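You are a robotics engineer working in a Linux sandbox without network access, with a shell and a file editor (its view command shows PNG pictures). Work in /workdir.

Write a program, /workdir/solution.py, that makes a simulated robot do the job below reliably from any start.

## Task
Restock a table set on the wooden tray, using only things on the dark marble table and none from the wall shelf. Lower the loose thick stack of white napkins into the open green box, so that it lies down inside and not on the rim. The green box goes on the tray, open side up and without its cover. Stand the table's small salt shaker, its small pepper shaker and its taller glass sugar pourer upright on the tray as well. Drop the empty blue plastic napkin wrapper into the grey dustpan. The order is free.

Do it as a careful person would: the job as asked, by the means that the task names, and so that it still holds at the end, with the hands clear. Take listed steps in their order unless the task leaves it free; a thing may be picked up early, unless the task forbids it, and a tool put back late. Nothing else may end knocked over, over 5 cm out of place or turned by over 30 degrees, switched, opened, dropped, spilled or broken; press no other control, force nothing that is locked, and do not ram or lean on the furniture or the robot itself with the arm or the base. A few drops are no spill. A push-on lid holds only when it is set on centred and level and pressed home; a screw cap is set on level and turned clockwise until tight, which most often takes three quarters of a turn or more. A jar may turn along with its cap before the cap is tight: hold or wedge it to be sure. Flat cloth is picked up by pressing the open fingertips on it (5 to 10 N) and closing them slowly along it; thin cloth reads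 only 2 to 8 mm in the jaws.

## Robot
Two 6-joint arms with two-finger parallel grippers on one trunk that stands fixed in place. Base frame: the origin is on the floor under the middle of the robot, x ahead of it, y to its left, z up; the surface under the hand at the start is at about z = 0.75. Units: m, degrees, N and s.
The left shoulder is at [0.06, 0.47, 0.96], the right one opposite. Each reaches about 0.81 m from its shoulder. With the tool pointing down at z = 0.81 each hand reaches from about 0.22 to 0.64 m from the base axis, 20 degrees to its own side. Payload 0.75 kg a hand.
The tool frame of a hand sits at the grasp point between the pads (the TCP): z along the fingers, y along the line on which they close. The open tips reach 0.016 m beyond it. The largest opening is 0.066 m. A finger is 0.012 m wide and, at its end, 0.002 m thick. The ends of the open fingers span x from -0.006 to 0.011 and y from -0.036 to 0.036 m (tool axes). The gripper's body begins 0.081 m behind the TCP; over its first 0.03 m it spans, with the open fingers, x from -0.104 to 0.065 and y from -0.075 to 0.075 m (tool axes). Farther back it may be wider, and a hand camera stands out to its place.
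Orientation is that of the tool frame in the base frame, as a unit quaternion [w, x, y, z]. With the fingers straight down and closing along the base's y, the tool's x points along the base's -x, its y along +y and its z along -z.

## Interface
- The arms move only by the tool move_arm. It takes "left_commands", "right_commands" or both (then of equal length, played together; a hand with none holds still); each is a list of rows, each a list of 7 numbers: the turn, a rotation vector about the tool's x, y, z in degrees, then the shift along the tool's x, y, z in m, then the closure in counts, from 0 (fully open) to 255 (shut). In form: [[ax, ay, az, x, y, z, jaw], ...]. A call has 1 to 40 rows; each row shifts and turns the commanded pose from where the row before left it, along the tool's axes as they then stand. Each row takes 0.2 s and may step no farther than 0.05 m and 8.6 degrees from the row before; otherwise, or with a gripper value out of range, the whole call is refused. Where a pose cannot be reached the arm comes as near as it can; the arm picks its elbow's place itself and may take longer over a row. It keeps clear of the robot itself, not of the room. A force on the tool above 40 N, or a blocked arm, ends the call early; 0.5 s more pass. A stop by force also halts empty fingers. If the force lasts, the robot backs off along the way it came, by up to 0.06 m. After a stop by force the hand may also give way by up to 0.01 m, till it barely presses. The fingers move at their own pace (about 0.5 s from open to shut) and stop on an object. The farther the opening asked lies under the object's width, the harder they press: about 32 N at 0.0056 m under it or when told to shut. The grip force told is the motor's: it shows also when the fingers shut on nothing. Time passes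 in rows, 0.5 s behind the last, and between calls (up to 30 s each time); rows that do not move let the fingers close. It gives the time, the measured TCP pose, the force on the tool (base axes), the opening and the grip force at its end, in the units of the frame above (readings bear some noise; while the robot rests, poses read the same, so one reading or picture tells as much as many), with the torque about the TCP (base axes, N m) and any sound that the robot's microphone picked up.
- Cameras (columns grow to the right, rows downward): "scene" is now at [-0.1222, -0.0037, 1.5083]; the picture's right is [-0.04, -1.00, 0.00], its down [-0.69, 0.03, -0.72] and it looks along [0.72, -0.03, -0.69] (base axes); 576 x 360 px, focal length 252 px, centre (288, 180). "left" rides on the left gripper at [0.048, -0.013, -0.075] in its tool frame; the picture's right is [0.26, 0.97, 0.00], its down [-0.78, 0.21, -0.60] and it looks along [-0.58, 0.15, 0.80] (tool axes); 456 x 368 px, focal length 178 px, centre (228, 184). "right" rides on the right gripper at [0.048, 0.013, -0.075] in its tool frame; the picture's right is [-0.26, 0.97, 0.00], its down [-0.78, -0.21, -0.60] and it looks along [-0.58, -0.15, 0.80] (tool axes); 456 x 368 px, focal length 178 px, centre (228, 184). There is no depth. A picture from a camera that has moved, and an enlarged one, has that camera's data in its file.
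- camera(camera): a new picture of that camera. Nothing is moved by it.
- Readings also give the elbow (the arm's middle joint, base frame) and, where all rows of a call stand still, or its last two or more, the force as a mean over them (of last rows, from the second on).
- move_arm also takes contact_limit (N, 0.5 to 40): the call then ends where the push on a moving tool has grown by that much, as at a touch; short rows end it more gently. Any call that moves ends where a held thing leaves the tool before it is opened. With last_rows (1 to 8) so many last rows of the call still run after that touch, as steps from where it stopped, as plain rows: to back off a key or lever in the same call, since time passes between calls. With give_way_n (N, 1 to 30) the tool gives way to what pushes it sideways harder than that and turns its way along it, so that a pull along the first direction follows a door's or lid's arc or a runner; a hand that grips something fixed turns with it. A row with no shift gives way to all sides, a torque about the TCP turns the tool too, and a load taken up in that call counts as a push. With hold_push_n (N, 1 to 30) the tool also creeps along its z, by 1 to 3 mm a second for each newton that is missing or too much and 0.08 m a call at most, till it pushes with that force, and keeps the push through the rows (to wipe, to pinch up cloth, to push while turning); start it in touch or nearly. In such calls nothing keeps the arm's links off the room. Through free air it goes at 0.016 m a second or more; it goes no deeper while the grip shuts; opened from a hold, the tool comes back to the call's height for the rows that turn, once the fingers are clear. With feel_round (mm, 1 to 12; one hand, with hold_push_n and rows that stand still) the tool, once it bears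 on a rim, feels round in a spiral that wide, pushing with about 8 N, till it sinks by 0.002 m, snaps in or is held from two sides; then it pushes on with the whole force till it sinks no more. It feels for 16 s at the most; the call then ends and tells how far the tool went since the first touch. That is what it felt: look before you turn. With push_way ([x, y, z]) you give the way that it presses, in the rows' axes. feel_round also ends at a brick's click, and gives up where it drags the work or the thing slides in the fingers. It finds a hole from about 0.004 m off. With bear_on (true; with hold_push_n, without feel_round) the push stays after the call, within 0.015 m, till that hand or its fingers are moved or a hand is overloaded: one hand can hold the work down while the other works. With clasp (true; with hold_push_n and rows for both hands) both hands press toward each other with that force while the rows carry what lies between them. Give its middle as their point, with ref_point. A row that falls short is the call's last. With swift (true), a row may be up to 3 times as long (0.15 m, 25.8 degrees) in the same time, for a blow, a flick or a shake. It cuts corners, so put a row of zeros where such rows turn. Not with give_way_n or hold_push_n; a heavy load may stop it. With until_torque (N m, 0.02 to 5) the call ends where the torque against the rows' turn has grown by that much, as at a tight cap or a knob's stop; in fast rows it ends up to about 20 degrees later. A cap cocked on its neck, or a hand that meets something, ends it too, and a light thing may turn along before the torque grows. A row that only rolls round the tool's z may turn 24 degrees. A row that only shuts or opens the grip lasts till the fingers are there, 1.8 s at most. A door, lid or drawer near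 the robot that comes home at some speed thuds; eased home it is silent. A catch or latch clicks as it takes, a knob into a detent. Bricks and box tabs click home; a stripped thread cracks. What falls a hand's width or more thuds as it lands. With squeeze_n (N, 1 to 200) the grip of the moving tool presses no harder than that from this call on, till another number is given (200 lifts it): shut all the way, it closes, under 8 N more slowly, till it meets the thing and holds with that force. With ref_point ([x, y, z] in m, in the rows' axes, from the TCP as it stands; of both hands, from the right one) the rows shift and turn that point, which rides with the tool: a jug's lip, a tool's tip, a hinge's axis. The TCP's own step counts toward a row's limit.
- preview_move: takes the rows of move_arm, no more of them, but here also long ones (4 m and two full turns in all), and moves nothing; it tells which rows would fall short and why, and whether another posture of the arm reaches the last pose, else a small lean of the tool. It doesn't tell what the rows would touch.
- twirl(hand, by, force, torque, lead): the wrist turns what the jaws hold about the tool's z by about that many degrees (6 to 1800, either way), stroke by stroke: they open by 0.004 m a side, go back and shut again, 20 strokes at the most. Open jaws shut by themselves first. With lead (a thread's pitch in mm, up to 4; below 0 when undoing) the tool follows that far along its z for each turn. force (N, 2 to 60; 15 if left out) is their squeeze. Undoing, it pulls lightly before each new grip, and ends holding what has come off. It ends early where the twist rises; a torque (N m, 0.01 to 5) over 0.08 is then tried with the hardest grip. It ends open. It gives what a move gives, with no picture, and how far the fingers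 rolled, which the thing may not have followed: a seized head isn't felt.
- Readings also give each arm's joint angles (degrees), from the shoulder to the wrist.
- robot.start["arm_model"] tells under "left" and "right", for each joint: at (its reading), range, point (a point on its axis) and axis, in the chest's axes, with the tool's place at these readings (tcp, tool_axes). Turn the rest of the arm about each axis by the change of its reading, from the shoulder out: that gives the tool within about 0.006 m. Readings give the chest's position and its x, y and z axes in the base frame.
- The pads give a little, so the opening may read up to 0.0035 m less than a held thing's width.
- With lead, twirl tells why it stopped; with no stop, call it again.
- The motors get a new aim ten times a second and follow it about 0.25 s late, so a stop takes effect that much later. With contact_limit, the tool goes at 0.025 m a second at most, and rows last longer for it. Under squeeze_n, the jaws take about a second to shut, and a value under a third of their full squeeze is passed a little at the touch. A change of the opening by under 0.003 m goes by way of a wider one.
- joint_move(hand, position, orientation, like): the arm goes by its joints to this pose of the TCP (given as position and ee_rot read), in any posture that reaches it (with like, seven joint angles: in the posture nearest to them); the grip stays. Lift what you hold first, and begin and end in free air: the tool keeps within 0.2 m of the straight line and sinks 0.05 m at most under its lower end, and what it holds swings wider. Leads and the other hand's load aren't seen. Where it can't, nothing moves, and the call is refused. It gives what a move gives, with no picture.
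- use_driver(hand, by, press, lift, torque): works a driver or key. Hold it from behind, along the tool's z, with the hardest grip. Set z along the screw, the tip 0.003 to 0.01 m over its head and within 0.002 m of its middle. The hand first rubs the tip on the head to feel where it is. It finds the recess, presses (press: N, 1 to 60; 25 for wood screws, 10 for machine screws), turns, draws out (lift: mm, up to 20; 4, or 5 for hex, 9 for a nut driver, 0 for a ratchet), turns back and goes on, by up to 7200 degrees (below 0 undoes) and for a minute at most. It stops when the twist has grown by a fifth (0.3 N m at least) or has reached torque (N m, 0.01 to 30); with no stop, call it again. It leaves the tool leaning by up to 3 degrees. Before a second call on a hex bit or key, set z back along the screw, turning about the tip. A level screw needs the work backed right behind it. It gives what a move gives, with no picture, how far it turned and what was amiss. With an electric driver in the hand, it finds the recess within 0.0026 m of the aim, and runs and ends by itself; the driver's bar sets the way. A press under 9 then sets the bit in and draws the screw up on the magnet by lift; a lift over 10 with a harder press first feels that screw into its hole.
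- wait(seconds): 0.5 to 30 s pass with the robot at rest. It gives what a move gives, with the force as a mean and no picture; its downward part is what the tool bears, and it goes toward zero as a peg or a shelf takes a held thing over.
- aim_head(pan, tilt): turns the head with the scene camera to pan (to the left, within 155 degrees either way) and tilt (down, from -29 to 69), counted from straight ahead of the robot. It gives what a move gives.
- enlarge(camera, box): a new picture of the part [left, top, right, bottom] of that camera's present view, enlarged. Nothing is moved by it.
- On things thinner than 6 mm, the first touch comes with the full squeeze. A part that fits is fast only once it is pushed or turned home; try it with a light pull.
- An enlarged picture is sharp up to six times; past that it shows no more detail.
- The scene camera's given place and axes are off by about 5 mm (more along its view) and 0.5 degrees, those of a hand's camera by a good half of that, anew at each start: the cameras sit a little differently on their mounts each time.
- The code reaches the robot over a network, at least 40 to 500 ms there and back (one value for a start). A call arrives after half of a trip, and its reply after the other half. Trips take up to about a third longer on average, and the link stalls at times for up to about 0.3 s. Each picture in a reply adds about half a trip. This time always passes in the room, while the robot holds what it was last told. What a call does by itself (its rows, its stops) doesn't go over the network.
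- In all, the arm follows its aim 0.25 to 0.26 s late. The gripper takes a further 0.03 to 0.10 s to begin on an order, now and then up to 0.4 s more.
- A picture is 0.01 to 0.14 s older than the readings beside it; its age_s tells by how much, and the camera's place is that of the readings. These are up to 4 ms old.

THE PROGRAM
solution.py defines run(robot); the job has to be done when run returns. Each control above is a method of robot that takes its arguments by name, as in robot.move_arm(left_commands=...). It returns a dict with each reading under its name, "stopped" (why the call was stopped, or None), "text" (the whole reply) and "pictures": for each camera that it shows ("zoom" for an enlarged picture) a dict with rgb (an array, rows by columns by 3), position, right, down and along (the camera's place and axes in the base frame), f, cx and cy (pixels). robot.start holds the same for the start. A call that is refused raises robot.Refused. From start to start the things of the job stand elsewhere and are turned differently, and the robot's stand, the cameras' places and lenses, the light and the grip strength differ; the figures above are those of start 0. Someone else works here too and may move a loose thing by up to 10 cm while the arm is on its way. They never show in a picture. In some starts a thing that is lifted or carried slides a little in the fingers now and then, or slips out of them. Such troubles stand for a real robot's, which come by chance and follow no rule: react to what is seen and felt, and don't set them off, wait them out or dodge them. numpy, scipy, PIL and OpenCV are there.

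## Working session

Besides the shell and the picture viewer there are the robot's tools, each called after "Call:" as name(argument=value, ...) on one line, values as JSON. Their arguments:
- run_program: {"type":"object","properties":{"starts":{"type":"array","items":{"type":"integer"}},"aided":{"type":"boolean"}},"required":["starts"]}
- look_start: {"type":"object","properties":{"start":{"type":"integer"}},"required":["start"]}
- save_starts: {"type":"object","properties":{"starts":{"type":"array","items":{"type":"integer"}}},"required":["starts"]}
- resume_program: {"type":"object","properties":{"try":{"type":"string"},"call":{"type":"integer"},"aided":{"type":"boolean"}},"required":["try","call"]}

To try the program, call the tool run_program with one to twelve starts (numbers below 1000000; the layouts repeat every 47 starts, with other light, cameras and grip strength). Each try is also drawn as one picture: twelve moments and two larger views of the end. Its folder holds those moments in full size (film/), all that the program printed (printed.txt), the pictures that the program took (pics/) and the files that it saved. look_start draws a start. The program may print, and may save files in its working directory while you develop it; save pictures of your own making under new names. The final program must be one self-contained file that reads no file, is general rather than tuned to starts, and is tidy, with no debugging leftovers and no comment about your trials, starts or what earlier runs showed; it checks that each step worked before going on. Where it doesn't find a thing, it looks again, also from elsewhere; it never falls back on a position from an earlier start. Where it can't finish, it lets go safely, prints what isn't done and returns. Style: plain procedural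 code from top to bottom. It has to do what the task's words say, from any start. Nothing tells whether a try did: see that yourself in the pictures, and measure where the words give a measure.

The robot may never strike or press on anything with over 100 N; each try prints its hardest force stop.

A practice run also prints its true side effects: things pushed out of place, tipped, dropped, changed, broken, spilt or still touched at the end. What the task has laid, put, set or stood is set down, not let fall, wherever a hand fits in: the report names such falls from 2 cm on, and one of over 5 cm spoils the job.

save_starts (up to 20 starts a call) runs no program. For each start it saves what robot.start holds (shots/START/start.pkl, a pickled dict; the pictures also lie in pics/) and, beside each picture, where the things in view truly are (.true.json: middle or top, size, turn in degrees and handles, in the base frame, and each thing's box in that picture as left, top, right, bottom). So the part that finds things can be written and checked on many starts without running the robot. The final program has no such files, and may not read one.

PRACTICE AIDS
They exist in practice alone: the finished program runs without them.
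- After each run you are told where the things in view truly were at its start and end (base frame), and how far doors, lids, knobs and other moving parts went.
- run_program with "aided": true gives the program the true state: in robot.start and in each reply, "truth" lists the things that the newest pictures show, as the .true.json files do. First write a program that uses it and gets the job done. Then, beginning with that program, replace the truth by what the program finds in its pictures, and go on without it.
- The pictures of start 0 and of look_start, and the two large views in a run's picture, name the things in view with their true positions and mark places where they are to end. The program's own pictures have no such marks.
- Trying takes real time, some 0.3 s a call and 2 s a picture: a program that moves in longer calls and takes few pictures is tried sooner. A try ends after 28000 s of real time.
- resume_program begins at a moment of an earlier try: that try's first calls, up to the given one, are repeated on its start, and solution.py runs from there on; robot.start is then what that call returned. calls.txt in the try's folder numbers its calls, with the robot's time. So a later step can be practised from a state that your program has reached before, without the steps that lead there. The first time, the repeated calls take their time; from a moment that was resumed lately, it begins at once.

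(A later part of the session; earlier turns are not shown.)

View /workdir/runs/041_start42/film.png

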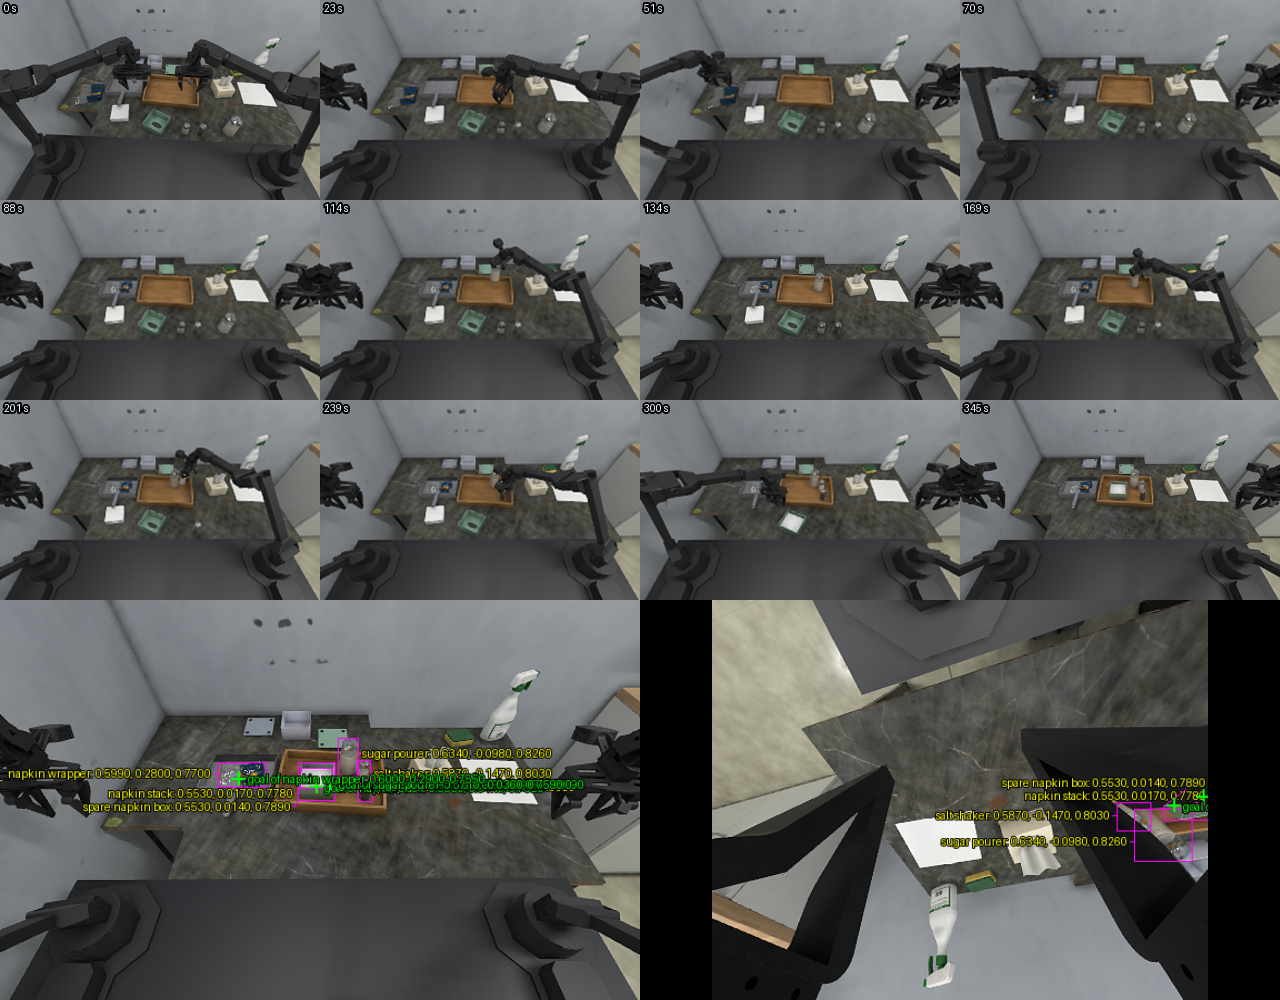

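```bash
cd /workdir; sed -n 420,860p solution.py
```

```text
def find_mount(hand, views):
    """Find how the camera sits on the hand from the outline of the open fingers."""
    camera = placed(views[0], *nominal_mount(hand))
    greys = [view["rgb"].mean(2) for view in views]
    edges = np.concatenate([FINGER_EDGES, FINGER_EDGES @ MIRROR])
    middles = np.repeat([[0.004, 0.04, -0.01], [0.004, -0.04, -0.01]], 2, axis=0)
    points = edges[:, :1] + (edges[:, 1:] - edges[:, :1]) * np.linspace(0, 1, 25)[:, None]
    along = np.diff(project(camera, edges), axis=1)[:, 0]
    out = along[:, ::-1] * [1, -1] / np.linalg.norm(along, axis=1, keepdims=True)
    out *= np.sign(np.sum((project(camera, edges.mean(1)) - project(camera, middles)) * out, 1, keepdims=True))

    def contrast(offsets, width):
        pixels = project(camera, points - offsets[..., None, None, :])
        steps = [1 - (sample(g, pixels - width * out[:, None]) + 5) / (sample(g, pixels + width * out[:, None]) + 5)
                 for g in greys]
        return np.clip(steps, -0.1, 0.55).mean(axis=(0, -1, -2))

    grid = np.stack(np.meshgrid(*[np.arange(-0.009, 0.0091, 0.001)] * 3), -1).reshape(-1, 3)
    best = grid[contrast(grid, 1.5).argmax()]
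    simplex = best + np.r_[np.zeros((1, 3)), 0.0005 * np.eye(3)]
    best = minimize(lambda x: -contrast(x, 0.8), best, method="Nelder-Mead",
                    options={"initial_simplex": simplex, "xatol": 2e-5}).x
    arms[hand]["camera_at"] = camera["position"] + best


def finger_mask(hand, view):
    """The part of a hand camera's picture that the fingers may cover."""
    camera = placed(view, arms[hand]["camera_at"], nominal_mount(hand)[1])
    outline = np.array([[x, y, z] for xs, ys, z in (((-0.003, 0.011), (-0.001, 0.003), 0.017),
                                                    ((-0.020, 0.018), (0.002, 0.024), -0.035),
                                                    ((-0.022, 0.029), (0.002, 0.028), -0.052))
                        for x in xs for y in ys]) + [0, arms[hand]["opening"] / 2, 0]
    mask = np.zeros(view["rgb"].shape[:2], np.uint8)
    for finger in (outline, outline @ MIRROR):
        pixels = np.clip(project(camera, finger), -3000, 3000).astype(np.int32)
        cv2.fillConvexPoly(mask, cv2.convexHull(pixels), 1)
    return cv2.dilate(mask, np.ones((5, 5))) > 0


def locate(hand, view):
    """Give a hand camera's picture its true pose, and learn from it where the hand is."""
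    arm = arms[hand]
    at, axes = nominal_mount(hand)
    R = Rotation.from_matrix(camera_axes(view).T @ axes).as_matrix()
    p = view["position"] - R @ at
    q = inverse(hand, p, R)
    hidden = finger_mask(hand, view)

    def on_tool():
        true_p, true_R = pose_at(hand, q)
        return placed(view, true_p + true_R @ arm["camera_at"], axes @ true_R.T)

    found = match_marble(on_tool(), hidden, 14 if len(arm["sightings"]) > 1 else 36)
    if found is not None:
        true_R = camera_axes(found).T @ axes
        error = np.r_[found["position"] - true_R @ arm["camera_at"] - p, to_vector(true_R @ R.T)]
        surprise = error - pose_error(hand, q)
        if len(arm["sightings"]) < 3 or np.linalg.norm(surprise[:3]) < 0.012:
            learn_error(hand, q, error, np.hypot(found["spread"], LOCAL_SPREAD * 0.4))
    return dict(on_tool(), hidden=hidden, table=marble_pattern(on_tool(), hidden, 0.6)[2])


def hand_view(hand):
    return locate(hand, picture(hand))


def begin(robot):
    """Start with nothing known but the robot's first readings."""
    state.clear()
    things.clear()
    state.update({"robot": robot, "set down": set()})
    for hand in SIDE:
        arms[hand] = {"jaw": 0, "lag": np.zeros(6), "sightings": [], "load": NOTHING,
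                      "camera_at": nominal_mount(hand)[0]}
    note(robot.start)


# ------------------------------------------------------------ finding things
def cuboid(length, width, low, high, ahead=0.0):
    return np.array([[ahead + x * length / 2, y * width / 2, z] for x in (-1, 1) for y in (-1, 1) for z in (low, high)])


def ramp(values, low, high):
    return np.clip((values - low) / (high - low), 0, 1)


# Each thing's corners about the middle of its foot, the turn after which it looks the same, and how much of its
# outline has to be seen.
BLOCKS = {
    "stack": (cuboid(0.103, 0.103, 0, 0.034), np.pi / 2, 0.55),
    "box": (cuboid(0.116, 0.116, 0, 0.06), np.pi / 2, 0.45),
    "cover": (cuboid(0.11, 0.11, 0, 0.006), np.pi / 2, 0.5),
    "cream box": (np.r_[cuboid(0.119, 0.119, 0, 0.005), cuboid(0.116, 0.116, 0, 0.065)], np.pi / 2, 0.45),
    "tray": (np.r_[cuboid(0.26, 0.36, 0, 0.042), cuboid(0.08, 0.36, 0, 0.062)], np.pi, 0.5),
    "dustpan": (np.r_[cuboid(0.002, 0.245, 0, 0.004, 0.087), cuboid(0.05, 0.237, 0, 0.05, -0.058)], 2 * np.pi, 0.35),
}
# Radius and height of a jar's rings: its crown, the top and foot of its cap's band, the shoulder and foot of its glass,
# and the top and foot of its filling.
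SHAKER = np.array([[10, 86], [16.3, 80], [16.3, 67], [17.5, 55], [21, 2], [16.5, 50], [16.5, 6]]) / 1000
POURER = np.array([[14, 133], [27, 124.5], [27, 112.5], [29.5, 95], [33.5, 2], [27.5, 82], [27.5, 6]]) / 1000
JARS = {"pourer": POURER, "salt": SHAKER, "pepper": SHAKER}
FALLEN = np.radians(93)
FINDABLE = ("tray", "dustpan", "stack", "box", "cream box", "wrapper", *JARS)
TINTS = {
    "stack": lambda r, g, b: ramp(np.minimum(r, b), 1.3, 2.1) * ramp(g / r, 1.16, 1.06),
    "box": lambda r, g, b: ramp(g / r, 1.06, 1.2) * ramp(g / b, 0.92, 1.0),
    "cream box": lambda r, g, b: ramp(r, 1.15, 1.5) * ramp(r / b, 0.97, 1.04) * ramp(r / g, 1.3, 1.2),
    "tray": lambda r, g, b: ramp(r / b, 1.2, 1.8),
    "dustpan": lambda r, g, b: ramp(b / r, 1.07, 1.12) * ramp(b / r, 1.4, 1.25) * ramp(g, 0.7, 1.0) * ramp(g, 2.7, 2.3),
    "wrapper": lambda r, g, b: ramp(b / r, 1.3, 1.7),
    "not wood": lambda r, g, b: ramp(g / r, 0.85, 1.05),
    "yellow": lambda r, g, b: ramp(r / b, 1.3, 1.6) * ramp(r, 1.15, 1.45) * ramp(r / g, 1.0, 1.1),
}


def colours(view):
    """A picture's red, green and blue as multiples of the marble's. Overexposed red counts as the highest of them."""
    if "colours" not in view:
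        smooth = cv2.GaussianBlur(view["rgb"].astype(np.float32), (0, 0), 0.8)
        ratios = np.moveaxis((smooth + 4) / (view.get("table", state["table colour"]) + 4), -1, 0).astype(np.float32)
        ratios[0] = np.where(smooth[..., 0] > 246, ratios.max(0), ratios[0])
        view["colours"] = ratios
    return view["colours"]


def tint(view, name):
    """How much each pixel has the colour of a thing, from 0 to 1."""
    if name not in view:
        view[name] = TINTS[name](*colours(view))
    return view[name]


def in_sight(view, pixels):
    """Which pixels lie in a picture and are not marked as hidden."""
    height, width = view["rgb"].shape[:2]
    inside = np.all((pixels > 1) & (pixels < [width - 1, height - 1]), -1)
    if "hidden" in view:
        u, v = np.moveaxis(np.where(inside[..., None], pixels, 0).astype(int), -1, 0)
        inside &= ~view["hidden"][v, u]
    return inside


def outline(view, corners, p, R, count=90):
    """Points of a convex thing that lie on its outline in a picture, and the outward directions there."""
    pixels = project(view, p + corners @ R.T)
    ring = cv2.convexHull(pixels.astype(np.float32), returnPoints=False)[:, 0]
    a, b = ring, np.roll(ring, -1)
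    ends = np.r_[0, np.cumsum(np.linalg.norm(corners[b] - corners[a], axis=1))]
    s = (np.arange(count) + 0.5) / count * ends[-1]
    k = np.searchsorted(ends, s) - 1
    points = corners[a[k]] + (corners[b[k]] - corners[a[k]]) * ((s - ends[k]) / np.diff(ends)[k])[:, None]
    along = pixels[b[k]] - pixels[a[k]]
    return points, along[:, ::-1] * [1, -1] / np.linalg.norm(along, axis=1, keepdims=True)


def fit_outline(looks, p, R, spread, reach):
    """Move a thing, within about `spread` (shift, turn), till its outline meets the edges in some tinted pictures.

    Each look is a view, its tinted picture and the corners of what is tinted. Colours bleed a little beyond an edge;
    by how much is fitted as well. Returns the thing's place, its axes and the share of its outline on an edge."""
    def posed(x):
        return p + x[:3] * spread[:3], from_vector(x[3:6] * spread[3:]) @ R

    def gaps(x):
        at, axes = posed(x)
        return np.concatenate([np.sum((project(view, at + points @ axes.T) - edge) * way, 1)
                               for view, points, edge, way in matches]) + x[6] * 0.0005

    x = np.zeros(7)
    for search in (reach, reach * 0.6, reach * 0.3, 0.006, 0.005):
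        at, axes = posed(x)
        matches, visible = [], 0
        for view, image, corners in looks:
            points, out = outline(view, corners, at, axes)
            scale = view["f"] / np.linalg.norm(at + points @ axes.T - view["position"], axis=1, keepdims=True)
            pixels = project(view, at + points @ axes.T)
            probes = pixels[:, None] + (np.linspace(-1.3, 1.3, 53) * search * scale)[..., None] * out[:, None]
            sums = np.cumsum(sample(image, probes), 1)
            steps = (2 * sums[:, 6:-6] - sums[:, :-12] - sums[:, 12:]) / 6
            seen = in_sight(view, probes)
            steps *= seen[:, :-12] & seen[:, 6:-6] & seen[:, 12:]
            best = (steps * (1 - 0.3 * np.linspace(-1, 1, 41) ** 2)).argmax(1)
            good = steps[np.arange(len(best)), best] > 0.3
            edge = (probes[np.arange(len(best)), best + 6] + probes[np.arange(len(best)), best + 7]) / 2
            matches.append((view, points[good], edge[good], (out / scale)[good]))
            visible += max(in_sight(view, pixels).sum(), len(best) / 2)
        x = least_squares(lambda x: np.r_[np.arctan(gaps(x) / (search / 3)), x], x, max_nfev=15).x
    return *posed(x), np.sum(np.abs(gaps(x)) < 0.0025) / visible


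def blobs(view, image, z, width):
    """The patches of a tinted picture that are at least so wide on the map, each as its points at the level z."""
    flat = (cv2.blur(top_down(view, image, z), (3, 3)) > 0.5).astype(np.uint8)
    disc = cv2.getStructuringElement(cv2.MORPH_ELLIPSE, (int(width / MAP_STEP) | 1,) * 2)
    count, labels = cv2.connectedComponents(cv2.morphologyEx(flat, cv2.MORPH_OPEN, disc))
    return [map_points(np.argwhere(labels == k), z) for k in range(1, count)]


def yaw_of(R):
    return np.arctan2(R[1, 0], R[0, 0])


def fit_block(view, name, p, yaw, spread=(0.1, 0.1, 0.001, 0, 0, 1), reach=0.03):
    """Fit a thing that stands at the level of p to a picture."""
    corners, period, _ = BLOCKS[name]
    colour = {"cover": "box", "box": "not wood" if p[2] > TABLE + 0.005 else "box"}.get(name, name)
    at, R, score = fit_outline([(view, tint(view, colour), corners)], p, rot_z(yaw), np.array(spread), reach)
    return {"p": cast(view, project(view, at), p[2]), "yaw": wrap(yaw_of(R), period), "score": score,
            "lift": at[2] - p[2]}


def fit_patch(view, name, patch):
    """The best fit of a thing to a patch of its colour."""
    corners, period, _ = BLOCKS[name]
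    p = np.r_[cast(view, project(view, patch.mean(0)), TABLE + corners[:, 2].max() / 2)[:2], TABLE]
    if name == "box":
        p = floor_under(p)
    fits = [fit_block(view, name, p, yaw) for yaw in np.arange(0, period - 0.01, np.pi / 6)]
    best = max(fits, key=lambda fit: fit["score"])
    return fit_block(view, name, best["p"], best["yaw"], reach=0.012)


def find_block(view, name):
    """The stack, a box, the tray or the dustpan as it stands, or None. Where it was last seen is tried first."""
    corners, _, needed = BLOCKS[name]
    best, last = None, things.get(name)
    if last:
        fit = fit_block(view, name, last["p"], last["yaw"], (0.003, 0.003, 0.001, 0, 0, 0.05), 0.012)
        if fit["score"] > needed:
            best, needed = fit, fit["score"] + 0.15
    needed, size = max(needed, 0.5), np.ptp(corners, axis=0)[:2]
    for width in (0.02, 0.06) if needed < 1 else ():
        for patch in blobs(view, tint(view, name), TABLE + corners[:, 2].max() / 2, width):
            near = not last or np.linalg.norm(patch.mean(0) - last["p"]) < 0.2
            if near and 0.15 < len(patch) * MAP_STEP**2 / size.prod() < 2.6:
                fit = fit_patch(view, name, patch)
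                if TABLE_EDGE + size.min() / 2 < fit["p"][0] < FAR_LIMIT and fit["score"] > needed:
                    if name != "box" or fit["score"] > fit_patch(view, "cover", patch)["score"]:
                        best, needed = fit, fit["score"]
        if best:
            break
    return best


def find_wrapper(view):
    """The middle of the wrapper, and the heading from its blue end to its yellow-edged mouth, or None."""
    level = TABLE + 0.014
    patches = blobs(view, tint(view, "wrapper"), level, 0.012)
    if not patches:
        return None
    largest = max(patches, key=len).mean(0)
    blue = np.concatenate([patch for patch in patches if np.linalg.norm(patch.mean(0) - largest) < 0.13])
    if len(blue) * MAP_STEP**2 < 0.004:
        return None
    m = cv2.moments(cv2.convexHull(blue[:, :2].astype(np.float32)))
    middle = np.array([m["m10"] / m["m00"], m["m01"] / m["m00"], TABLE])
    yaw = np.arctan2(2 * m["mu11"], m["mu20"] - m["mu02"]) / 2 + np.pi / 2
    yellow = map_points(np.argwhere(top_down(view, tint(view, "yellow"), level) > 0.5))
    ahead, aside, _ = ((yellow[distances(yellow, ("wrapper", "dustpan")) > 0.04] - middle) @ rot_z(yaw)).T
    if np.sign(ahead[(np.abs(aside) < 0.08) & (np.abs(np.abs(ahead) - 0.085) < 0.045)]).sum() < 0:
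        yaw -= np.pi
    return {"p": middle + 0.037 * heading(yaw), "yaw": yaw, "score": 1}


def edge_field(view, blur):
    """Each pixel's edge as a complex number: twice the angle of its normal, and from 0 to 1 how clear it is."""
    if ("edges", blur) not in view:
        slopes = np.array([cv2.Sobel(c, -1, 1, 0) + 1j * cv2.Sobel(c, -1, 0, 1) for c in np.log(colours(view))]) / 8
        square = (slopes**2).mean(0)
        parts = cv2.GaussianBlur(np.dstack([square.real, square.imag, (np.abs(slopes) ** 2).mean(0)]), (0, 0), blur)
        view["edges", blur] = (parts[..., 0] + 1j * parts[..., 1]) / (parts[..., 2] + 0.0004)
    return view["edges", blur]


def shades(view, points):
    """The logarithms of a picture's colours where some points show in it, and 0 where they don't."""
    pixels = project(view, points)
    return np.log([sample(channel, pixels) for channel in colours(view)]) * in_sight(view, pixels)


def wrong_colours(view, name, filling, cap, fallen):
    """How much the colours at some points of a jar's filling and cap speak against its being there."""
    light, by_head = shades(view, filling), "table" not in view
    if not fallen:
        off = light[1] + 0.25 * by_head * (light[1] != 0) if name == "pepper" else -light[1]
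        return (0.4 if by_head else 0.1) * ramp(off.mean(1), 0.1, 0.35)
    if name == "pepper":
        right = ramp(light[1], 0.7, 0.5) * (ramp(np.abs(light[0] - light[2] - 0.16), 0.16, 0.1) if by_head else 1)
    else:
        right = ramp(light.min(0), 0.2, 0.5)
    if not by_head:
        return 0.3 * (1 - right.mean(1))
    changes = [np.abs(shades(view, part) - shades(state["first view"], part)).max(0) for part in (filling, cap)]
    return 0.3 * (1 - (right * ramp(changes[0], 0.06, 0.15)).mean(1)) + 0.2 * ramp(changes[1].max(1), 0.3, 0.1)


def jar_score(view, name, middles, yaw, tilt, blur):
    """How well a jar at each of some places, tipped so far toward `yaw`, explains a picture: 1 at the most."""
    rings, axis = JARS[name], heading(yaw) * np.sin(tilt) + UP * np.cos(tilt)
    feet = middles + np.sin(tilt) * (UP * rings[4, 0] - heading(yaw) * rings[0, 1] / 2)
    height = ((view["position"] - feet) @ axis)[:, None]
    toward = view["position"] - feet - height * axis
    distance = np.linalg.norm(toward, axis=1, keepdims=True)
    frames = np.stack([toward / distance, np.cross(axis, toward / distance), np.broadcast_to(axis, feet.shape)], 1)

    near = np.radians(np.linspace(-70, 70, 6))
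    arcs = [(ring, a) for ring in rings[1:] for a in near]
    arcs += [(rings[k], np.pi + 1.15 * a) for k, n in ((0, 6), (1, 12)) for a in np.linspace(near[0], near[-1], n)]
    walls = [(rings[k] + (rings[k + 1] - rings[k]) * (i + 0.5) / count, side)
             for k, count in ((1, 3), (3, 6), (5, 6)) for i in range(count) for side in (1, -1)]
    radius, z = np.array([ring for ring, _ in arcs + walls]).T
    on_wall = np.arange(len(z)) >= len(arcs)
    angle = np.array([a for _, a in arcs + walls]) * np.where(on_wall, np.arccos(np.minimum(radius / distance, 1)), 1)
    x, y = radius * np.cos(angle), radius * np.sin(angle)
    points = feet[:, None] + np.stack([x, y, z + 0 * x], -1) @ frames
    pixels = project(view, points)
    along = np.where(on_wall[:, None], 0.02 * UP, np.stack([-y, x, 0 * x], -1))
    way = (project(view, points + 0.05 * along @ frames) - pixels) @ [1, 1j] + 1e-9
    share = (rings[1, 1] - z) / (height - z)
    behind_cap = (z <= rings[3, 1]) & (height > rings[1, 1]) \
        & (np.hypot(x + share * (distance - x), y - share * y) < rings[1, 0] - 0.001)
    seen = in_sight(view, pixels) & ~behind_cap
    u, v = np.moveaxis(np.where(seen[..., None], pixels, 0).astype(int), -1, 0)
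    fit = -(edge_field(view, blur)[v, u] * np.conj(way) / way).real * seen

    filling = feet[:, None] + np.array([rings[5] * [1, k] for k in (0.25, 0.5, 0.75)]) @ frames[:, ::2]
    cap = feet[:, None] + np.linspace(rings[1], rings[2], 3) @ frames[:, ::2]
    return fit.sum(1) / np.maximum(seen.sum(1), 0.7 * len(z)) - wrong_colours(view, name, filling, cap, tilt)


def find_jar(view, name, tilt):
    """A shaker or the pourer, upright or fallen, or None. Near where it was last seen, if it was."""
    def grid(low, high, step):
        xy = np.mgrid[low[0]:high[0]:step, low[1]:high[1]:step].reshape(2, -1).T
        return floor_under(np.c_[xy, np.zeros(len(xy))])

    if tilt:
        reach, step, blur, height, room, candidates = 0.03, 0.006, 3, 0.02, 0.012, 6
        yaws, turns = np.radians(np.arange(0, 360, 10)), np.radians(np.arange(-8, 9, 2))
        if name in things:
            yaws = things[name]["yaw"] + yaws[:5] - yaws[2]
    else:
        reach, step, blur, height, room, candidates = 0.13, 0.004, 2, JARS[name][1, 1], 0.005, 4
        yaws = turns = np.zeros(1)
    last, reach = (things[name]["p"], reach) if name in things else (UP * TABLE, 1)
    places = grid(np.maximum(last - reach, [TABLE_EDGE, -0.7, 0]), np.minimum(last + reach, [FAR_LIMIT, 0.4, 0]), step)
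    places = places[in_sight(view, project(view, places + UP * height))
                    & (distances(places + UP * 0.03, (name, "wrapper")) > room)]
    if not len(places):
        return None
    parts = np.array_split(places, len(places) // 2000 + 1)
    scores = np.array([np.concatenate([jar_score(view, name, part, yaw, tilt, blur) for part in parts])
                       for yaw in yaws])
    found = []
    for _ in range(candidates):
        i, k = np.unravel_index(scores.argmax(), scores.shape)
        scores[np.ix_(np.abs(wrap(yaws - yaws[i])) < 0.5, np.linalg.norm(places - places[k], axis=1) < 0.015)] = -1
        fine = grid(places[k] - 0.007, places[k] + 0.007, 0.0008)
        elsewhere = ramp(np.linalg.norm(fine - last, axis=1), 0.012, 0.02)
        for yaw in yaws[i] + turns:
            close = jar_score(view, name, fine, yaw, tilt, 1) - 0.06 * elsewhere
            found.append({"p": fine[close.argmax()], "yaw": yaw, "tilt": tilt, "score": close.max()})
    best = max(found, key=lambda f: f["score"])
    needed = (0.25 if tilt else 0.43) if "table" not in view or tilt and name in things else 0.46
    return best if best["score"] > needed else None


def overhang(view):
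    """How far the napkins seem to reach beyond the box's walls: 0 or less if they lie down, None if it is empty."""
    box = things["box"]
    for patch in blobs(view, tint(view, "stack"), box["p"][2] + 0.037, 0.01):
        out = np.abs((patch - box["p"]) @ rot_z(box["yaw"]))[:, :2].max(1)
        if np.sum(out < 0.05) * MAP_STEP**2 > 0.002:
            return np.percentile(out, 99) - 0.058
    return None


# ------------------------------------------------------------------ planning
TRAY_FLOOR = TABLE + 0.009
# What each thing takes up: middle (x, y), half length, half width, rounding and height, in its own axes.
SOLIDS = {
    "deck": [(0, 0, 0.18, 0.7, 0, 0.085)],
    "stack": [(0, 0, 0.052, 0.052, 0, 0.034)],
    "box": [(0, 0, 0.058, 0.058, 0, 0.06)],
    "cream box": [(0, 0, 0.06, 0.06, 0, 0.07), (0, 0, 0.02, 0.02, 0.025, 0.14)],
    "tray": [(0.122, 0, 0.008, 0.18, 0, 0.042), (-0.122, 0, 0.008, 0.18, 0, 0.042),
             (0, 0.172, 0.13, 0.008, 0, 0.062), (0, -0.172, 0.13, 0.008, 0, 0.062)],
    "dustpan": [(0, 0, 0.085, 0.123, 0, 0.05), (-0.145, 0, 0.066, 0.014, 0, 0.064)],
    "wrapper": [(0, 0, 0.08, 0.09, 0, 0.042)],
    "pourer": [(0, 0, 0, 0, 0.034, 0.135)],
    "salt": [(0, 0, 0, 0, 0.021, 0.088)],
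    "pepper": [(0, 0, 0, 0, 0.021, 0.088)],
}
FALLEN_SOLIDS = {name: [(0, 0, rings[0, 1] / 2, rings[3, 0], 0, 2 * rings[4, 0])] for name, rings in JARS.items()}
# Sections of a finger along the tool's z: its two edges in x, and its thickness.
FINGER_SHAPE = ((0.016, -0.002, 0.010, 0.002), (-0.005, -0.009, 0.013, 0.011), (-0.025, -0.015, 0.016, 0.02),
                (-0.05, -0.02, 0.028, 0.028), (-0.07, -0.02, 0.028, 0.03))
GRIPPER_BODY = np.r_[np.mgrid[-0.104:0.065:8j, -0.075:0.075:7j, -0.081:-0.111:2j].reshape(3, -1).T,
                     np.mgrid[-0.04:0.04:2j, -0.04:0.04:2j, -0.14:-0.22:3j].reshape(3, -1).T]
JOINT_LIMITS = np.radians([[-170, -100, 34, -160, 15, -160], [170, 67, 160, 160, 121, 160]])
# The height at which a jar is gripped, and the squeeze under which it can still turn between the pads.
JAR_GRIP = {"pourer": 0.121, "salt": 0.07, "pepper": 0.07}
LIGHT_SQUEEZE = {"pourer": 10, "salt": 2.5, "pepper": 2.5}
# The hand's lean and its openings for pinching the stack, and the stack's tilt as it goes into the box.
PINCH_LEAN, PINCH_TOUCH, PINCH_OPEN, STACK_TILT = np.radians(55), 0.036, 0.06, np.radians(30)


def finger_points(opening, side):
    return np.array([[x, side * (opening / 2 + y), z] for z, front, back, thick in FINGER_SHAPE
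                     for x in (front, back) for y in (0, thick)])


def hand_points(opening):
    """Points all over the fingers, the gripper's body and the wrist, in the tool frame."""
    return np.r_[finger_points(opening, 1), finger_points(opening, -1), GRIPPER_BODY]


def footprint(name, p, yaw):
    """Points all over the foot of a thing."""
    _, _, length, width, rounding, _ = SOLIDS[name][0]
    angles = np.arange(24) * np.pi / 12
    ways = np.c_[np.cos(angles), np.sin(angles), np.zeros(24)]
    edge = ways / np.abs(ways).max(1, keepdims=True) * [length, width, 0] + ways * rounding
    return p + np.r_[edge, edge[::3] / 2, edge[:1] * 0] @ rot_z(yaw).T


def distances(points, skip=()):
    """How far each of some points lies from the known things."""
    least = np.full(len(points), np.inf)
    for name, thing in things.items():
        if name not in skip:
            local = (points - thing["p"]) @ rot_z(thing["yaw"])
            for x, y, length, width, rounding, height in (FALLEN_SOLIDS if thing.get("tilt") else SOLIDS)[name]:
                outside = np.abs(local[:, :2] - [x, y]) - [length, width]
                beside = np.hypot(*np.maximum(outside, 0).T) + np.minimum(outside.max(1), 0) - rounding
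                least = np.minimum(least, np.maximum(beside, local[:, 2] - height))
    return least


def clearance(points, skip=()):
```

```bash
cd /workdir; cp solution.py dev/solution_v1_17of17.py; awk '{printf "%s:%s:%s ", $1,$2,substr($4,1,4)} END{print ""}' runs/041_start42/calls.txt | fold -w 220; sed -n 860,1240p solution.py
```

```text
1:1.2:aim_ 2:4.7:move 3:8.4:move 4:8.7:came 5:9.1:enla 6:9.4:enla 7:9.7:enla 8:10.1:enla 9:10.4:enla 10:11.0:enla 11:23.2:move 12:23.4:came 13:26.8:move 14:27.1:came 15:29.9:move 16:30.3:came 17:36.6:move 18:40.1:move 19
:40.4:came 20:43.8:move 21:44.0:came 22:46.9:move 23:47.1:came 24:50.9:enla 25:51.8:enla 26:56.3:move 27:57.3:move 28:57.5:came 29:59.0:enla 30:60.3:move 31:60.5:came 32:62.0:enla 33:64.3:move 34:69.7:move 35:71.8:move 3
6:72.1:enla 37:76.1:move 38:77.8:move 39:80.4:move 40:82.9:move 41:87.7:move 42:88.0:enla 43:88.8:enla 44:89.4:enla 45:89.8:enla 46:95.0:move 47:96.8:move 48:97.0:came 49:99.8:move 50:100.2:came 51:102.2:move 52:104.0:mo
ve 53:106.2:move 54:111.2:move 55:113.5:move 56:113.8:came 57:115.1:enla 58:116.4:move 59:117.6:move 60:118.6:move 61:121.0:move 62:122.5:move 63:124.6:move 64:126.8:move 65:127.0:enla 66:127.4:came 67:128.7:enla 68:133.
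5:move 69:133.7:came 70:134.0:enla 71:134.4:enla 72:134.8:enla 73:135.2:enla 74:135.5:enla 75:135.8:enla 76:143.7:move 77:143.9:came 78:146.6:move 79:147.6:move 80:147.8:came 81:150.1:move 82:151.9:move 83:153.8:move 84:
156.8:move 85:157.0:came 86:158.3:enla 87:159.4:move 88:160.4:move 89:161.3:move 90:162.2:move 91:163.2:move 92:165.7:move 93:167.2:move 94:169.2:move 95:171.1:move 96:171.3:came 97:172.6:enla 98:173.0:came 99:174.4:came
 100:175.6:enla 101:176.0:enla 102:180.9:move 103:181.2:came 104:184.1:move 105:185.0:move 106:185.2:came 107:187.2:move 108:188.2:move 109:190.0:move 110:190.9:move 111:193.3:move 112:198.9:move 113:200.1:move 114:200.3
:came 115:201.5:enla 116:202.7:move 117:205.5:move 118:207.8:move 119:209.8:move 120:210.1:came 121:211.3:enla 122:211.7:came 123:213.0:came 124:214.2:enla 125:214.6:enla 126:219.9:move 127:220.1:came 128:223.0:move 129:
223.2:came 130:225.4:move 131:227.1:move 132:229.3:move 133:233.3:move 134:233.5:came 135:234.8:enla 136:235.9:move 137:238.7:move 138:241.0:move 139:242.9:move 140:243.1:came 141:244.3:enla 142:244.6:came 143:245.9:enla
 144:246.2:enla 145:246.6:enla 146:251.1:move 147:254.9:move 148:255.2:came 149:256.4:enla 150:258.1:move 151:259.1:move 152:259.4:came 153:260.7:enla 154:262.1:move 155:263.6:move 156:266.1:move 157:268.6:move 158:270.8
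:move 159:275.3:move 160:276.9:move 161:277.2:came 162:278.5:enla 163:278.9:came 164:280.2:enla 165:282.1:move 166:282.4:came 167:283.8:enla 168:285.0:move 169:288.2:move 170:289.3:move 171:291.0:move 172:293.0:move 173:
295.7:move 174:296.0:came 175:297.4:enla 176:297.8:enla 177:298.2:enla 178:298.5:came 179:299.8:enla 180:305.2:move 181:306.2:move 182:306.4:came 183:307.7:enla 184:309.2:move 185:309.4:came 186:310.8:enla 187:312.5:move
 188:314.6:move 189:319.3:move 190:321.6:move 191:321.8:came 192:323.2:enla 193:324.4:move 194:327.2:move 195:328.3:move 196:331.3:move 197:333.2:move 198:337.8:move 199:339.0:move 200:339.3:enla 201:339.8:enla 202:340.2
:enla 203:341.0:enla 204:341.4:enla 205:341.9:enla 206:342.3:enla 207:342.7:enla 208:343.2:enla 209:343.5:enla 210:344.0:enla 211:344.4:enla 212:344.7:enla 213:345.1:enla 
def clearance(points, skip=()):
    return distances(points, skip).min()


def floor_under(points):
    """Some points, let down on to the tray or the table."""
    inside = False
    if "tray" in things:
        local = (points - things["tray"]["p"]) @ rot_z(things["tray"]["yaw"])
        inside = np.all(np.abs(local[..., :2]) < [0.114, 0.164], -1)
    return points * [1, 1, 0] + np.multiply.outer(np.where(inside, TRAY_FLOOR, TABLE), UP)


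def strain(hand, p, R):
    """How awkward a tool pose is for the arm: near 0 when it is easy, and above 10 when it is out of reach."""
    q, roll = inverse(hand, p, R), SIDE[hand] * twist(hand, p, R)
    q[5] = roll + wrap(q[5] - roll)
    margins = np.minimum(q - JOINT_LIMITS[0], JOINT_LIMITS[1] - q)
    if margins.min() < 0 or abs(roll) > np.radians(150):
        return 20 - margins.min()
    return 3 * np.exp(-margins.min() / 0.15) + 3 * np.exp(-margins[2] / 0.25) + 0.3 * roll**2


def cost(hand, p, R, opening, skip=(), lift=0.06):
    """How awkward and how cramped a tool pose is, with some lift from it; above 10 it won't do."""
    awkward = max(strain(hand, p, R), strain(hand, p + UP * lift, R))
    if awkward > 10:
        return awkward + 10
    return awkward + 10 * np.exp(-(clearance(p + hand_points(opening) @ R.T, skip) - 0.003) / 0.008)


def route(hand, p, R, step, lowest):
    """Tool poses up, across and down to a pose, at the least height that keeps the hand and its load clear."""
    start = at, axes = tool_pose(hand)
    points = np.r_[hand_points(arms[hand]["opening"]), arms[hand]["load"]]
    floor = max(min(at[2], p[2]), lowest)
    options = []
    for height in np.arange(floor, floor + 0.2, 0.015):
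        above = (np.r_[at[:2], max(at[2], height)], axes), (np.r_[p[:2], max(p[2], height)], R)
        for pace, bow in product((0, 1, -1), (0, 0.15, -0.15, 0.3, -0.3)):
            across = line(hand, *above, step, bow, pace)
            path = [*line(hand, start, above[0], step), above[0], *across,
                    above[1], *line(hand, above[1], (p, R), step)]
            room = clearance(np.concatenate([a + points @ b.T for a, b in across]))
            awkward = np.mean([strain(hand, *pose) > 10 for pose in across])
            if room > 0.018 and not awkward:
                return path
            options.append((max(0.018 - room, 0) + 0.02 * awkward, path))
    return min(options, key=lambda option: option[0])[1]


def quarter_turns(yaw):
    return yaw + np.arange(4) * np.pi / 2


def nearest_quarter(yaw, to):
    return to + wrap(yaw - to, np.pi / 2)


def tool_for(pose, held):
    """The tool pose that brings a held thing to a pose."""
    R = pose[1] @ held[1].T
    return pose[0] - R @ held[0], R


def in_tool(hand, pose):
    """A pose as seen from a hand's tool frame."""
    at, axes = tool_pose(hand)
    return axes.T @ (pose[0] - at), axes.T @ pose[1]


def on_tray(x, y):
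    """A point of the tray's floor, given in the tray's axes."""
    tray = things["tray"]
    return np.r_[tray["p"][:2], TRAY_FLOOR] + rot_z(tray["yaw"]) @ [x, y, 0]


def tray_spots(margin, hand, count):
    """The spots on the tray, so far from its walls, that lie nearest to a shoulder, in the tray's axes."""
    spots = np.mgrid[margin - 0.114:0.114 - margin:7j, margin - 0.164:0.164 - margin:13j].reshape(2, -1).T
    return np.array(sorted(spots, key=lambda spot: reach_to(hand, on_tray(*spot)))[:count])


def reach_to(hand, p):
    return np.hypot(p[0] - SHOULDER[0], p[1] + SIDE[hand] * SHOULDER[1])


def wall_grip(p, yaw, side, lean):
    """The tool pose that pinches the left (1) or right (-1) wall of a box whose walls run along `yaw`."""
    R = pointing(yaw, lean)
    tips = p + side * 0.0567 * R[:, 1] + UP * 0.042
    return tips - 0.016 * R[:, 2] - 0.004 * R[:, 0] + heading(yaw) * 0.008 * np.tan(lean), R


def plan_box(skip=()):
    """The cost, the hand, its grip (side, lean, heading), and the box's spot and turn on the tray."""
    box, skip = things["box"], ("box", "stack", *skip)
    places = []
    for spot in tray_spots(0.072, "left", 24):
        for turn in np.arange(24) * np.pi / 12:
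            p, yaw = on_tray(*spot), things["tray"]["yaw"] + turn
            room = clearance(footprint("box", p, yaw), skip)
            if room > 0.003:
                places.append((10 * np.exp(-(room - 0.003) / 0.007) + 10 * reach_to("left", p), spot, turn, p, yaw))
    options = []
    for hand in SIDE:
        for lean in np.radians([20, 30, 40, 50]):
            for side in (1, -1):
                pick, pick_yaw = min((cost(hand, *wall_grip(box["p"], yaw, side, lean), 0.03, skip), yaw)
                                     for yaw in quarter_turns(box["yaw"]))
                options += [(pick + cramped + cost(hand, *wall_grip(p, yaw, side, lean), 0.02, skip) + lean,
                             hand, side, lean, pick_yaw, spot, turn)
                            for cramped, spot, turn, p, yaw in places if abs(wrap(yaw - bearing(hand, p))) < 1.2]
    return min(options, key=lambda option: option[0], default=None)


def is_on_tray(name):
    return name in things and things[name]["p"][2] > TABLE + 0.005 and not things[name].get("tilt")


def jar_spot(name):
    """A spot on the tray for a jar that leaves room, nearer to the right arm, for those to come, and for the box."""
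    waiting = [other for other in JARS if other != name and not is_on_tray(other)]
    spots = tray_spots(0.05, "right", 55)
    points = np.array([on_tray(*spot) for spot in spots])
    reach = np.array([reach_to("right", p) for p in points])
    single = np.exp((reach - 0.66) / 0.04) + np.exp(-(distances(points, (name, "tray")) - 0.055) / 0.012)
    plan = plan_box(skip=("wrapper", name, *waiting)) if "box" in things and not is_on_tray("box") else None
    if plan:
        single += np.exp(-(np.linalg.norm(spots - plan[5], axis=1) - 0.125) / 0.012)
    close = np.exp(-(np.linalg.norm(spots[:, None] - spots, axis=2) - 0.078) / 0.012)
    sets = np.array(list(combinations(range(len(spots)), len(waiting) + 1)))
    total = single[sets].sum(1)
    for a, b in combinations(range(len(waiting) + 1), 2):
        total += 2.5 * close[sets[:, a], sets[:, b]]
    return spots[sets[total.argmin(), -1]]


def jar_grip(name, foot, yaw, lean):
    """The tool pose that holds an upright jar by its cap."""
    R = pointing(yaw, lean)
    return foot + UP * JAR_GRIP[name] - 0.003 * R[:, 0], R


def plan_jar(hand, name, target):
    """The cost, the hand's lean, and its headings for picking a jar up and for setting it down."""
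    def pose_cost(foot, yaw, lean, opening):
        p, R = jar_grip(name, foot, yaw, lean)
        return max(cost(hand, p, R, opening, (name,)), cost(hand, p - 0.07 * R[:, 2], R, opening, (name,), 0))

    def best_heading(foot, lean, opening):
        return min((pose_cost(foot, yaw, lean, opening), yaw)
                   for yaw in bearing(hand, foot) + np.radians(np.arange(-90, 91, 15)))

    options = []
    for lean in np.radians([0, 10, 20, 30, 40, 50]):
        pick, pick_yaw = best_heading(things[name]["p"], lean, FULL_OPENING)
        place, place_yaw = best_heading(target, lean, 2 * JARS[name][1, 0] + 0.02)
        options.append((pick + place + 2 * lean, lean, pick_yaw, place_yaw))
    return min(options)


def raising(name, R):
    """Tool poses that lift a fallen jar's cap, straight up and then over its foot, as it turns in the fingers."""
    jar, rings = things[name], JARS[name]
    arc = np.array([rot_y(tilt) @ [-rings[4, 0], 0, rings[1:3, 1].mean()] for tilt in np.linspace(FALLEN, 0, 25)])
    arc[:, 0] = np.minimum(arc[:, 0] - arc[14, 0], 0) + arc[0, 0] - rings[0, 1] / 2
    return [(p - R @ [0.004, 0, 0.006], R) for p in jar["p"] + arc @ rot_z(jar["yaw"]).T]


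def plan_raising(name):
    """The cost, the hand and its axes for standing a fallen jar up."""
    jar, opening, options = things[name], 2 * JARS[name][1, 0] + 0.01, []
    for hand in SIDE:
        for yaw in (jar["yaw"], jar["yaw"] + np.pi):
            for lean in np.radians([-30, -15, 0, 15, 30, 45]):
                for slant in np.radians([-16, -8, 0, 8, 16]):
                    R = pointing(yaw) @ rot_x(slant) @ rot_y(lean)
                    costs = [cost(hand, p, R, opening, (name,), 0.04) for p, _ in raising(name, R)[::6]]
                    options.append((max(costs) + 3 * abs(lean) + 15 * abs(slant), hand, R))
    return min(options, key=lambda option: option[0])


def edge_grip(p, yaw, roll, opening):
    """The tool pose with one fingertip low on the stack's side and one over its top; `yaw` heads for its middle."""
    R = pointing(yaw, PINCH_LEAN) @ rot_z(roll)
    across = heading(yaw) * np.cos(PINCH_LEAN) + UP * np.sin(PINCH_LEAN)
    return p - heading(yaw) * 0.0485 + UP * 0.003 + across * (opening / 2 + 0.002) - R @ [0.004, 0, 0.016], R


def stack_in_box(yaw, gap, height):
    """The stack's pose, dipping toward `yaw`, with its low end so far from the box's wall and so high up."""
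    R = rot_z(yaw) @ rot_y(STACK_TILT)
    ahead = 0.0555 - gap - 0.0515 * np.cos(STACK_TILT) - 0.034 * np.sin(STACK_TILT)
    return things["box"]["p"] + heading(yaw) * ahead + UP * (height + 0.0515 * np.sin(STACK_TILT)), R


def plan_stack():
    """The cost, the hand's roll, and its headings for pinching the stack and for lowering it into the box."""
    def best_heading(yaw, pose, opening, skip):
        """Of four headings; a hand that comes from the side leaves the head camera a free view."""
        return min((cost("left", *pose(a), opening, skip, 0.075) + wrap(a + np.pi / 2) ** 2, a)
                   for a in quarter_turns(yaw))

    stack, options = things["stack"], []
    for roll in (np.pi / 2, -np.pi / 2):
        p, R = edge_grip(np.zeros(3), 0, roll, PINCH_TOUCH)
        held = (-R.T @ p, R.T)
        pick, pick_yaw = best_heading(stack["yaw"],
                                      lambda a: edge_grip(stack["p"] - heading(a) * 0.015, a, roll, PINCH_OPEN),
                                      PINCH_OPEN, ("stack",))
        place, place_yaw = best_heading(things["box"]["yaw"], lambda a: tool_for(stack_in_box(a, 0, 0.003), held),
                                        0.04, ("stack", "box"))
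        options.append((pick + place, roll, pick_yaw, place_yaw))
    return min(options)


def way_out(hand):
    """The shortest level shift that takes the pinched stack out from under and beside other things."""
    stack, (p, R) = things["stack"], tool_pose(hand)
    points = np.r_[footprint("stack", stack["p"], stack["yaw"]), p + hand_points(arms[hand]["opening"]) @ R.T]
    for length in np.arange(0, 0.12, 0.01):
        room, way = max((clearance(points + length * heading(a), ("stack",)), a) for a in np.arange(16) * np.pi / 8)
        if room > 0.012:
            return length * heading(way)
    return np.zeros(3)


# ------------------------------------------------------------ looking around
def travel(hand, p, R, step=0.04, lowest=0.0, opening=None):
    """Go over the things on the table to a tool pose. Returns why it stopped, if it did."""
    return follow(hand, route(hand, np.asarray(p, float), R, step, lowest), opening)


def park(hand):
    """Take a hand out of the head camera's view, with its arm in the usual posture."""
    home = np.array([0.22, 0.49 * SIDE[hand], 1.06])
    if arms[hand]["turned over"]:
        robot = state["robot"]
        shift(hand, UP * max(1.05 - tool_pose(hand)[0][2], 0))
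        with suppress(robot.Refused):
            note(robot.joint_move(hand=hand, position=home.tolist(), orientation=[0, 0, 1, 0],
                                  like=robot.start[hand + "_joint angles"]))
    if np.linalg.norm(tool_pose(hand)[0] - home) > 0.03:
        travel(hand, home, pointing(0), lowest=0.95, opening=FULL_OPENING)


def take_over(hand):
    """Get the other arm out of this one's way."""
    park("left" if hand == "right" else "right")


def hide(view, points):
    """Mark the part of a picture that a convex thing covers as hidden."""
    hull = cv2.convexHull(np.clip(project(view, points), -9999, 9999).astype(np.int32))
    return dict(view, hidden=cv2.fillConvexPoly(view["hidden"].astype(np.uint8), hull, 1) > 0)


def head_view(point, radius=0.2, loads=True):
    """An enlarged head-camera picture around a point, with the arms and what they hold marked as hidden."""
    view = close_view(point, radius)
    link = cuboid(0.07, 0.07, -0.035, 0.035)
    for hand, arm in arms.items():
        (p, R), joints = tool_pose(hand), forward(hand, arm["q"])[3]
        parts = [finger_points(arm["opening"], 1), finger_points(arm["opening"], -1), GRIPPER_BODY]
        if loads and len(arm["load"]):
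            parts.append(arm["load"] + 0.3 * (arm["load"] - arm["load"].mean(0)))
        for part in parts:
            view = hide(view, p + part @ R.T)
        for k in (1, 2):
            view = hide(view, np.r_[joints[k] + link, joints[k + 1] + link])
    return view


def find(name, view):
    """Look for a thing in a picture and note where it is. Says whether it was found."""
    if name not in JARS:
        found = find_wrapper(view) if name == "wrapper" else find_block(view, name)
    elif name in things:
        found = find_jar(view, name, things[name].get("tilt", 0))
    else:
        found = find_jar(view, name, 0) or find_jar(view, name, FALLEN)
    if found:
        things[name] = found
    return bool(found)


def glance(name):
    """Look for a thing about where it was last seen, from the head and from a hand that is near it."""
    p = things[name]["p"]
    near = [hand_view(hand) for hand in SIDE if np.linalg.norm(tool_pose(hand)[0] - p) < 0.25]
    if name in JARS:
        return any(find(name, view) for view in near) or find(name, head_view(p + UP * 0.06))
    return find(name, head_view(p + UP * 0.03)) or any(find(name, view) for view in near)


def unmoved(name, slack=0.012):
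    """Whether a thing is still to be seen where it was."""
    before = things[name]
    return glance(name) and np.linalg.norm(things[name]["p"] - before["p"]) < slack


def look_again(name):
    """Find a thing and all the known ones anew, since a mishap may have moved them. Says whether that one was seen."""
    for hand in SIDE:
        park(hand)
    view = from_head(table_view())
    lost = {other: things.pop(other) for other in (*JARS, name) if other in things}
    # The shakers look alike, so the one that is not in question claims its place first.
    for other in sorted(FINDABLE, key=lambda other: other == name and JARS.get(name) is SHAKER):
        if other == name or other in things or other in lost:
            find(other, view)
    seen = name in things
    things.update({other: thing for other, thing in lost.items() if other not in things})
    return seen


def search(name):
    """Look for a thing where it was, then all over the table from the head, then from both hands."""
    if name in things and glance(name):
        return True
    for hand in SIDE:
        park(hand)
    if name in things and glance(name) or look_again(name):
        return True
    last, found = things.pop(name, None), []
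    for hand, side in SIDE.items():
        for x, y in ((0.24, 0.35), (0.42, 0.35), (0.42, 0.12), (0.24, 0.12)):
            travel(hand, [x, y * side, 1.0], pointing(0))
            if find(name, hand_view(hand)):
                found.append(things.pop(name))
        park(hand)
    if found or last:
        things[name] = max(found, key=lambda thing: thing["score"], default=last)
    return bool(found)


def survey():
    """Map the table and find the things on it with the head camera."""
    note(state["robot"].aim_head(pan=0, tilt=50))
    for hand in SIDE:
        park(hand)
    view = table_view()
    state["table colour"] = marble_colour(view)
    tray = find_block(from_head(view), "tray")
    if tray:
        any_height = (0.1, 0.1, 0.02, 0, 0, 1)
        state["head error"] = fit_block(from_head(view), "tray", tray["p"], tray["yaw"], any_height, 0.015)["lift"]
    view = from_head(view)
    state["marble"], bare, _ = marble_pattern(view, view["hidden"])
    state["bare"], state["first view"] = bare > 0, view
    things["deck"] = {"p": UP * TABLE, "yaw": 0}
    for name in FINDABLE:
        find(name, view)


def calibrate(hand):
    """Find out how an arm's readings differ from the truth."""
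    side = SIDE[hand]
    views = []
    for x, y, yaw, lean in ((0.33, 0.10, -60, 0), (0.33, 0.27, 20, -15), (0.42, 0.40, -10, 10)):
        move(hand, [x, y * side, 0.98], pointing(np.radians(yaw * side), np.radians(lean)), step=0.04)
        views.append(picture(hand))
    find_mount(hand, views + [state["robot"].start["pictures"][hand]])
    for view in views[::-1]:
        locate(hand, view)


# ------------------------------------------------------- holding, letting go
def grip(hand, least, most, rows=4, squeeze=200):
    """Shut the jaws. Says whether something of about the right width is in them."""
    set_jaws(hand, 0, rows, squeeze_n=squeeze)
    return least < arms[hand]["opening"] < most


def holding(hand):
    return arms[hand]["opening"] > 0.0006


def let_go(hand, opening, back=0.09):
    """Open the jaws and draw the hand back and up."""
```

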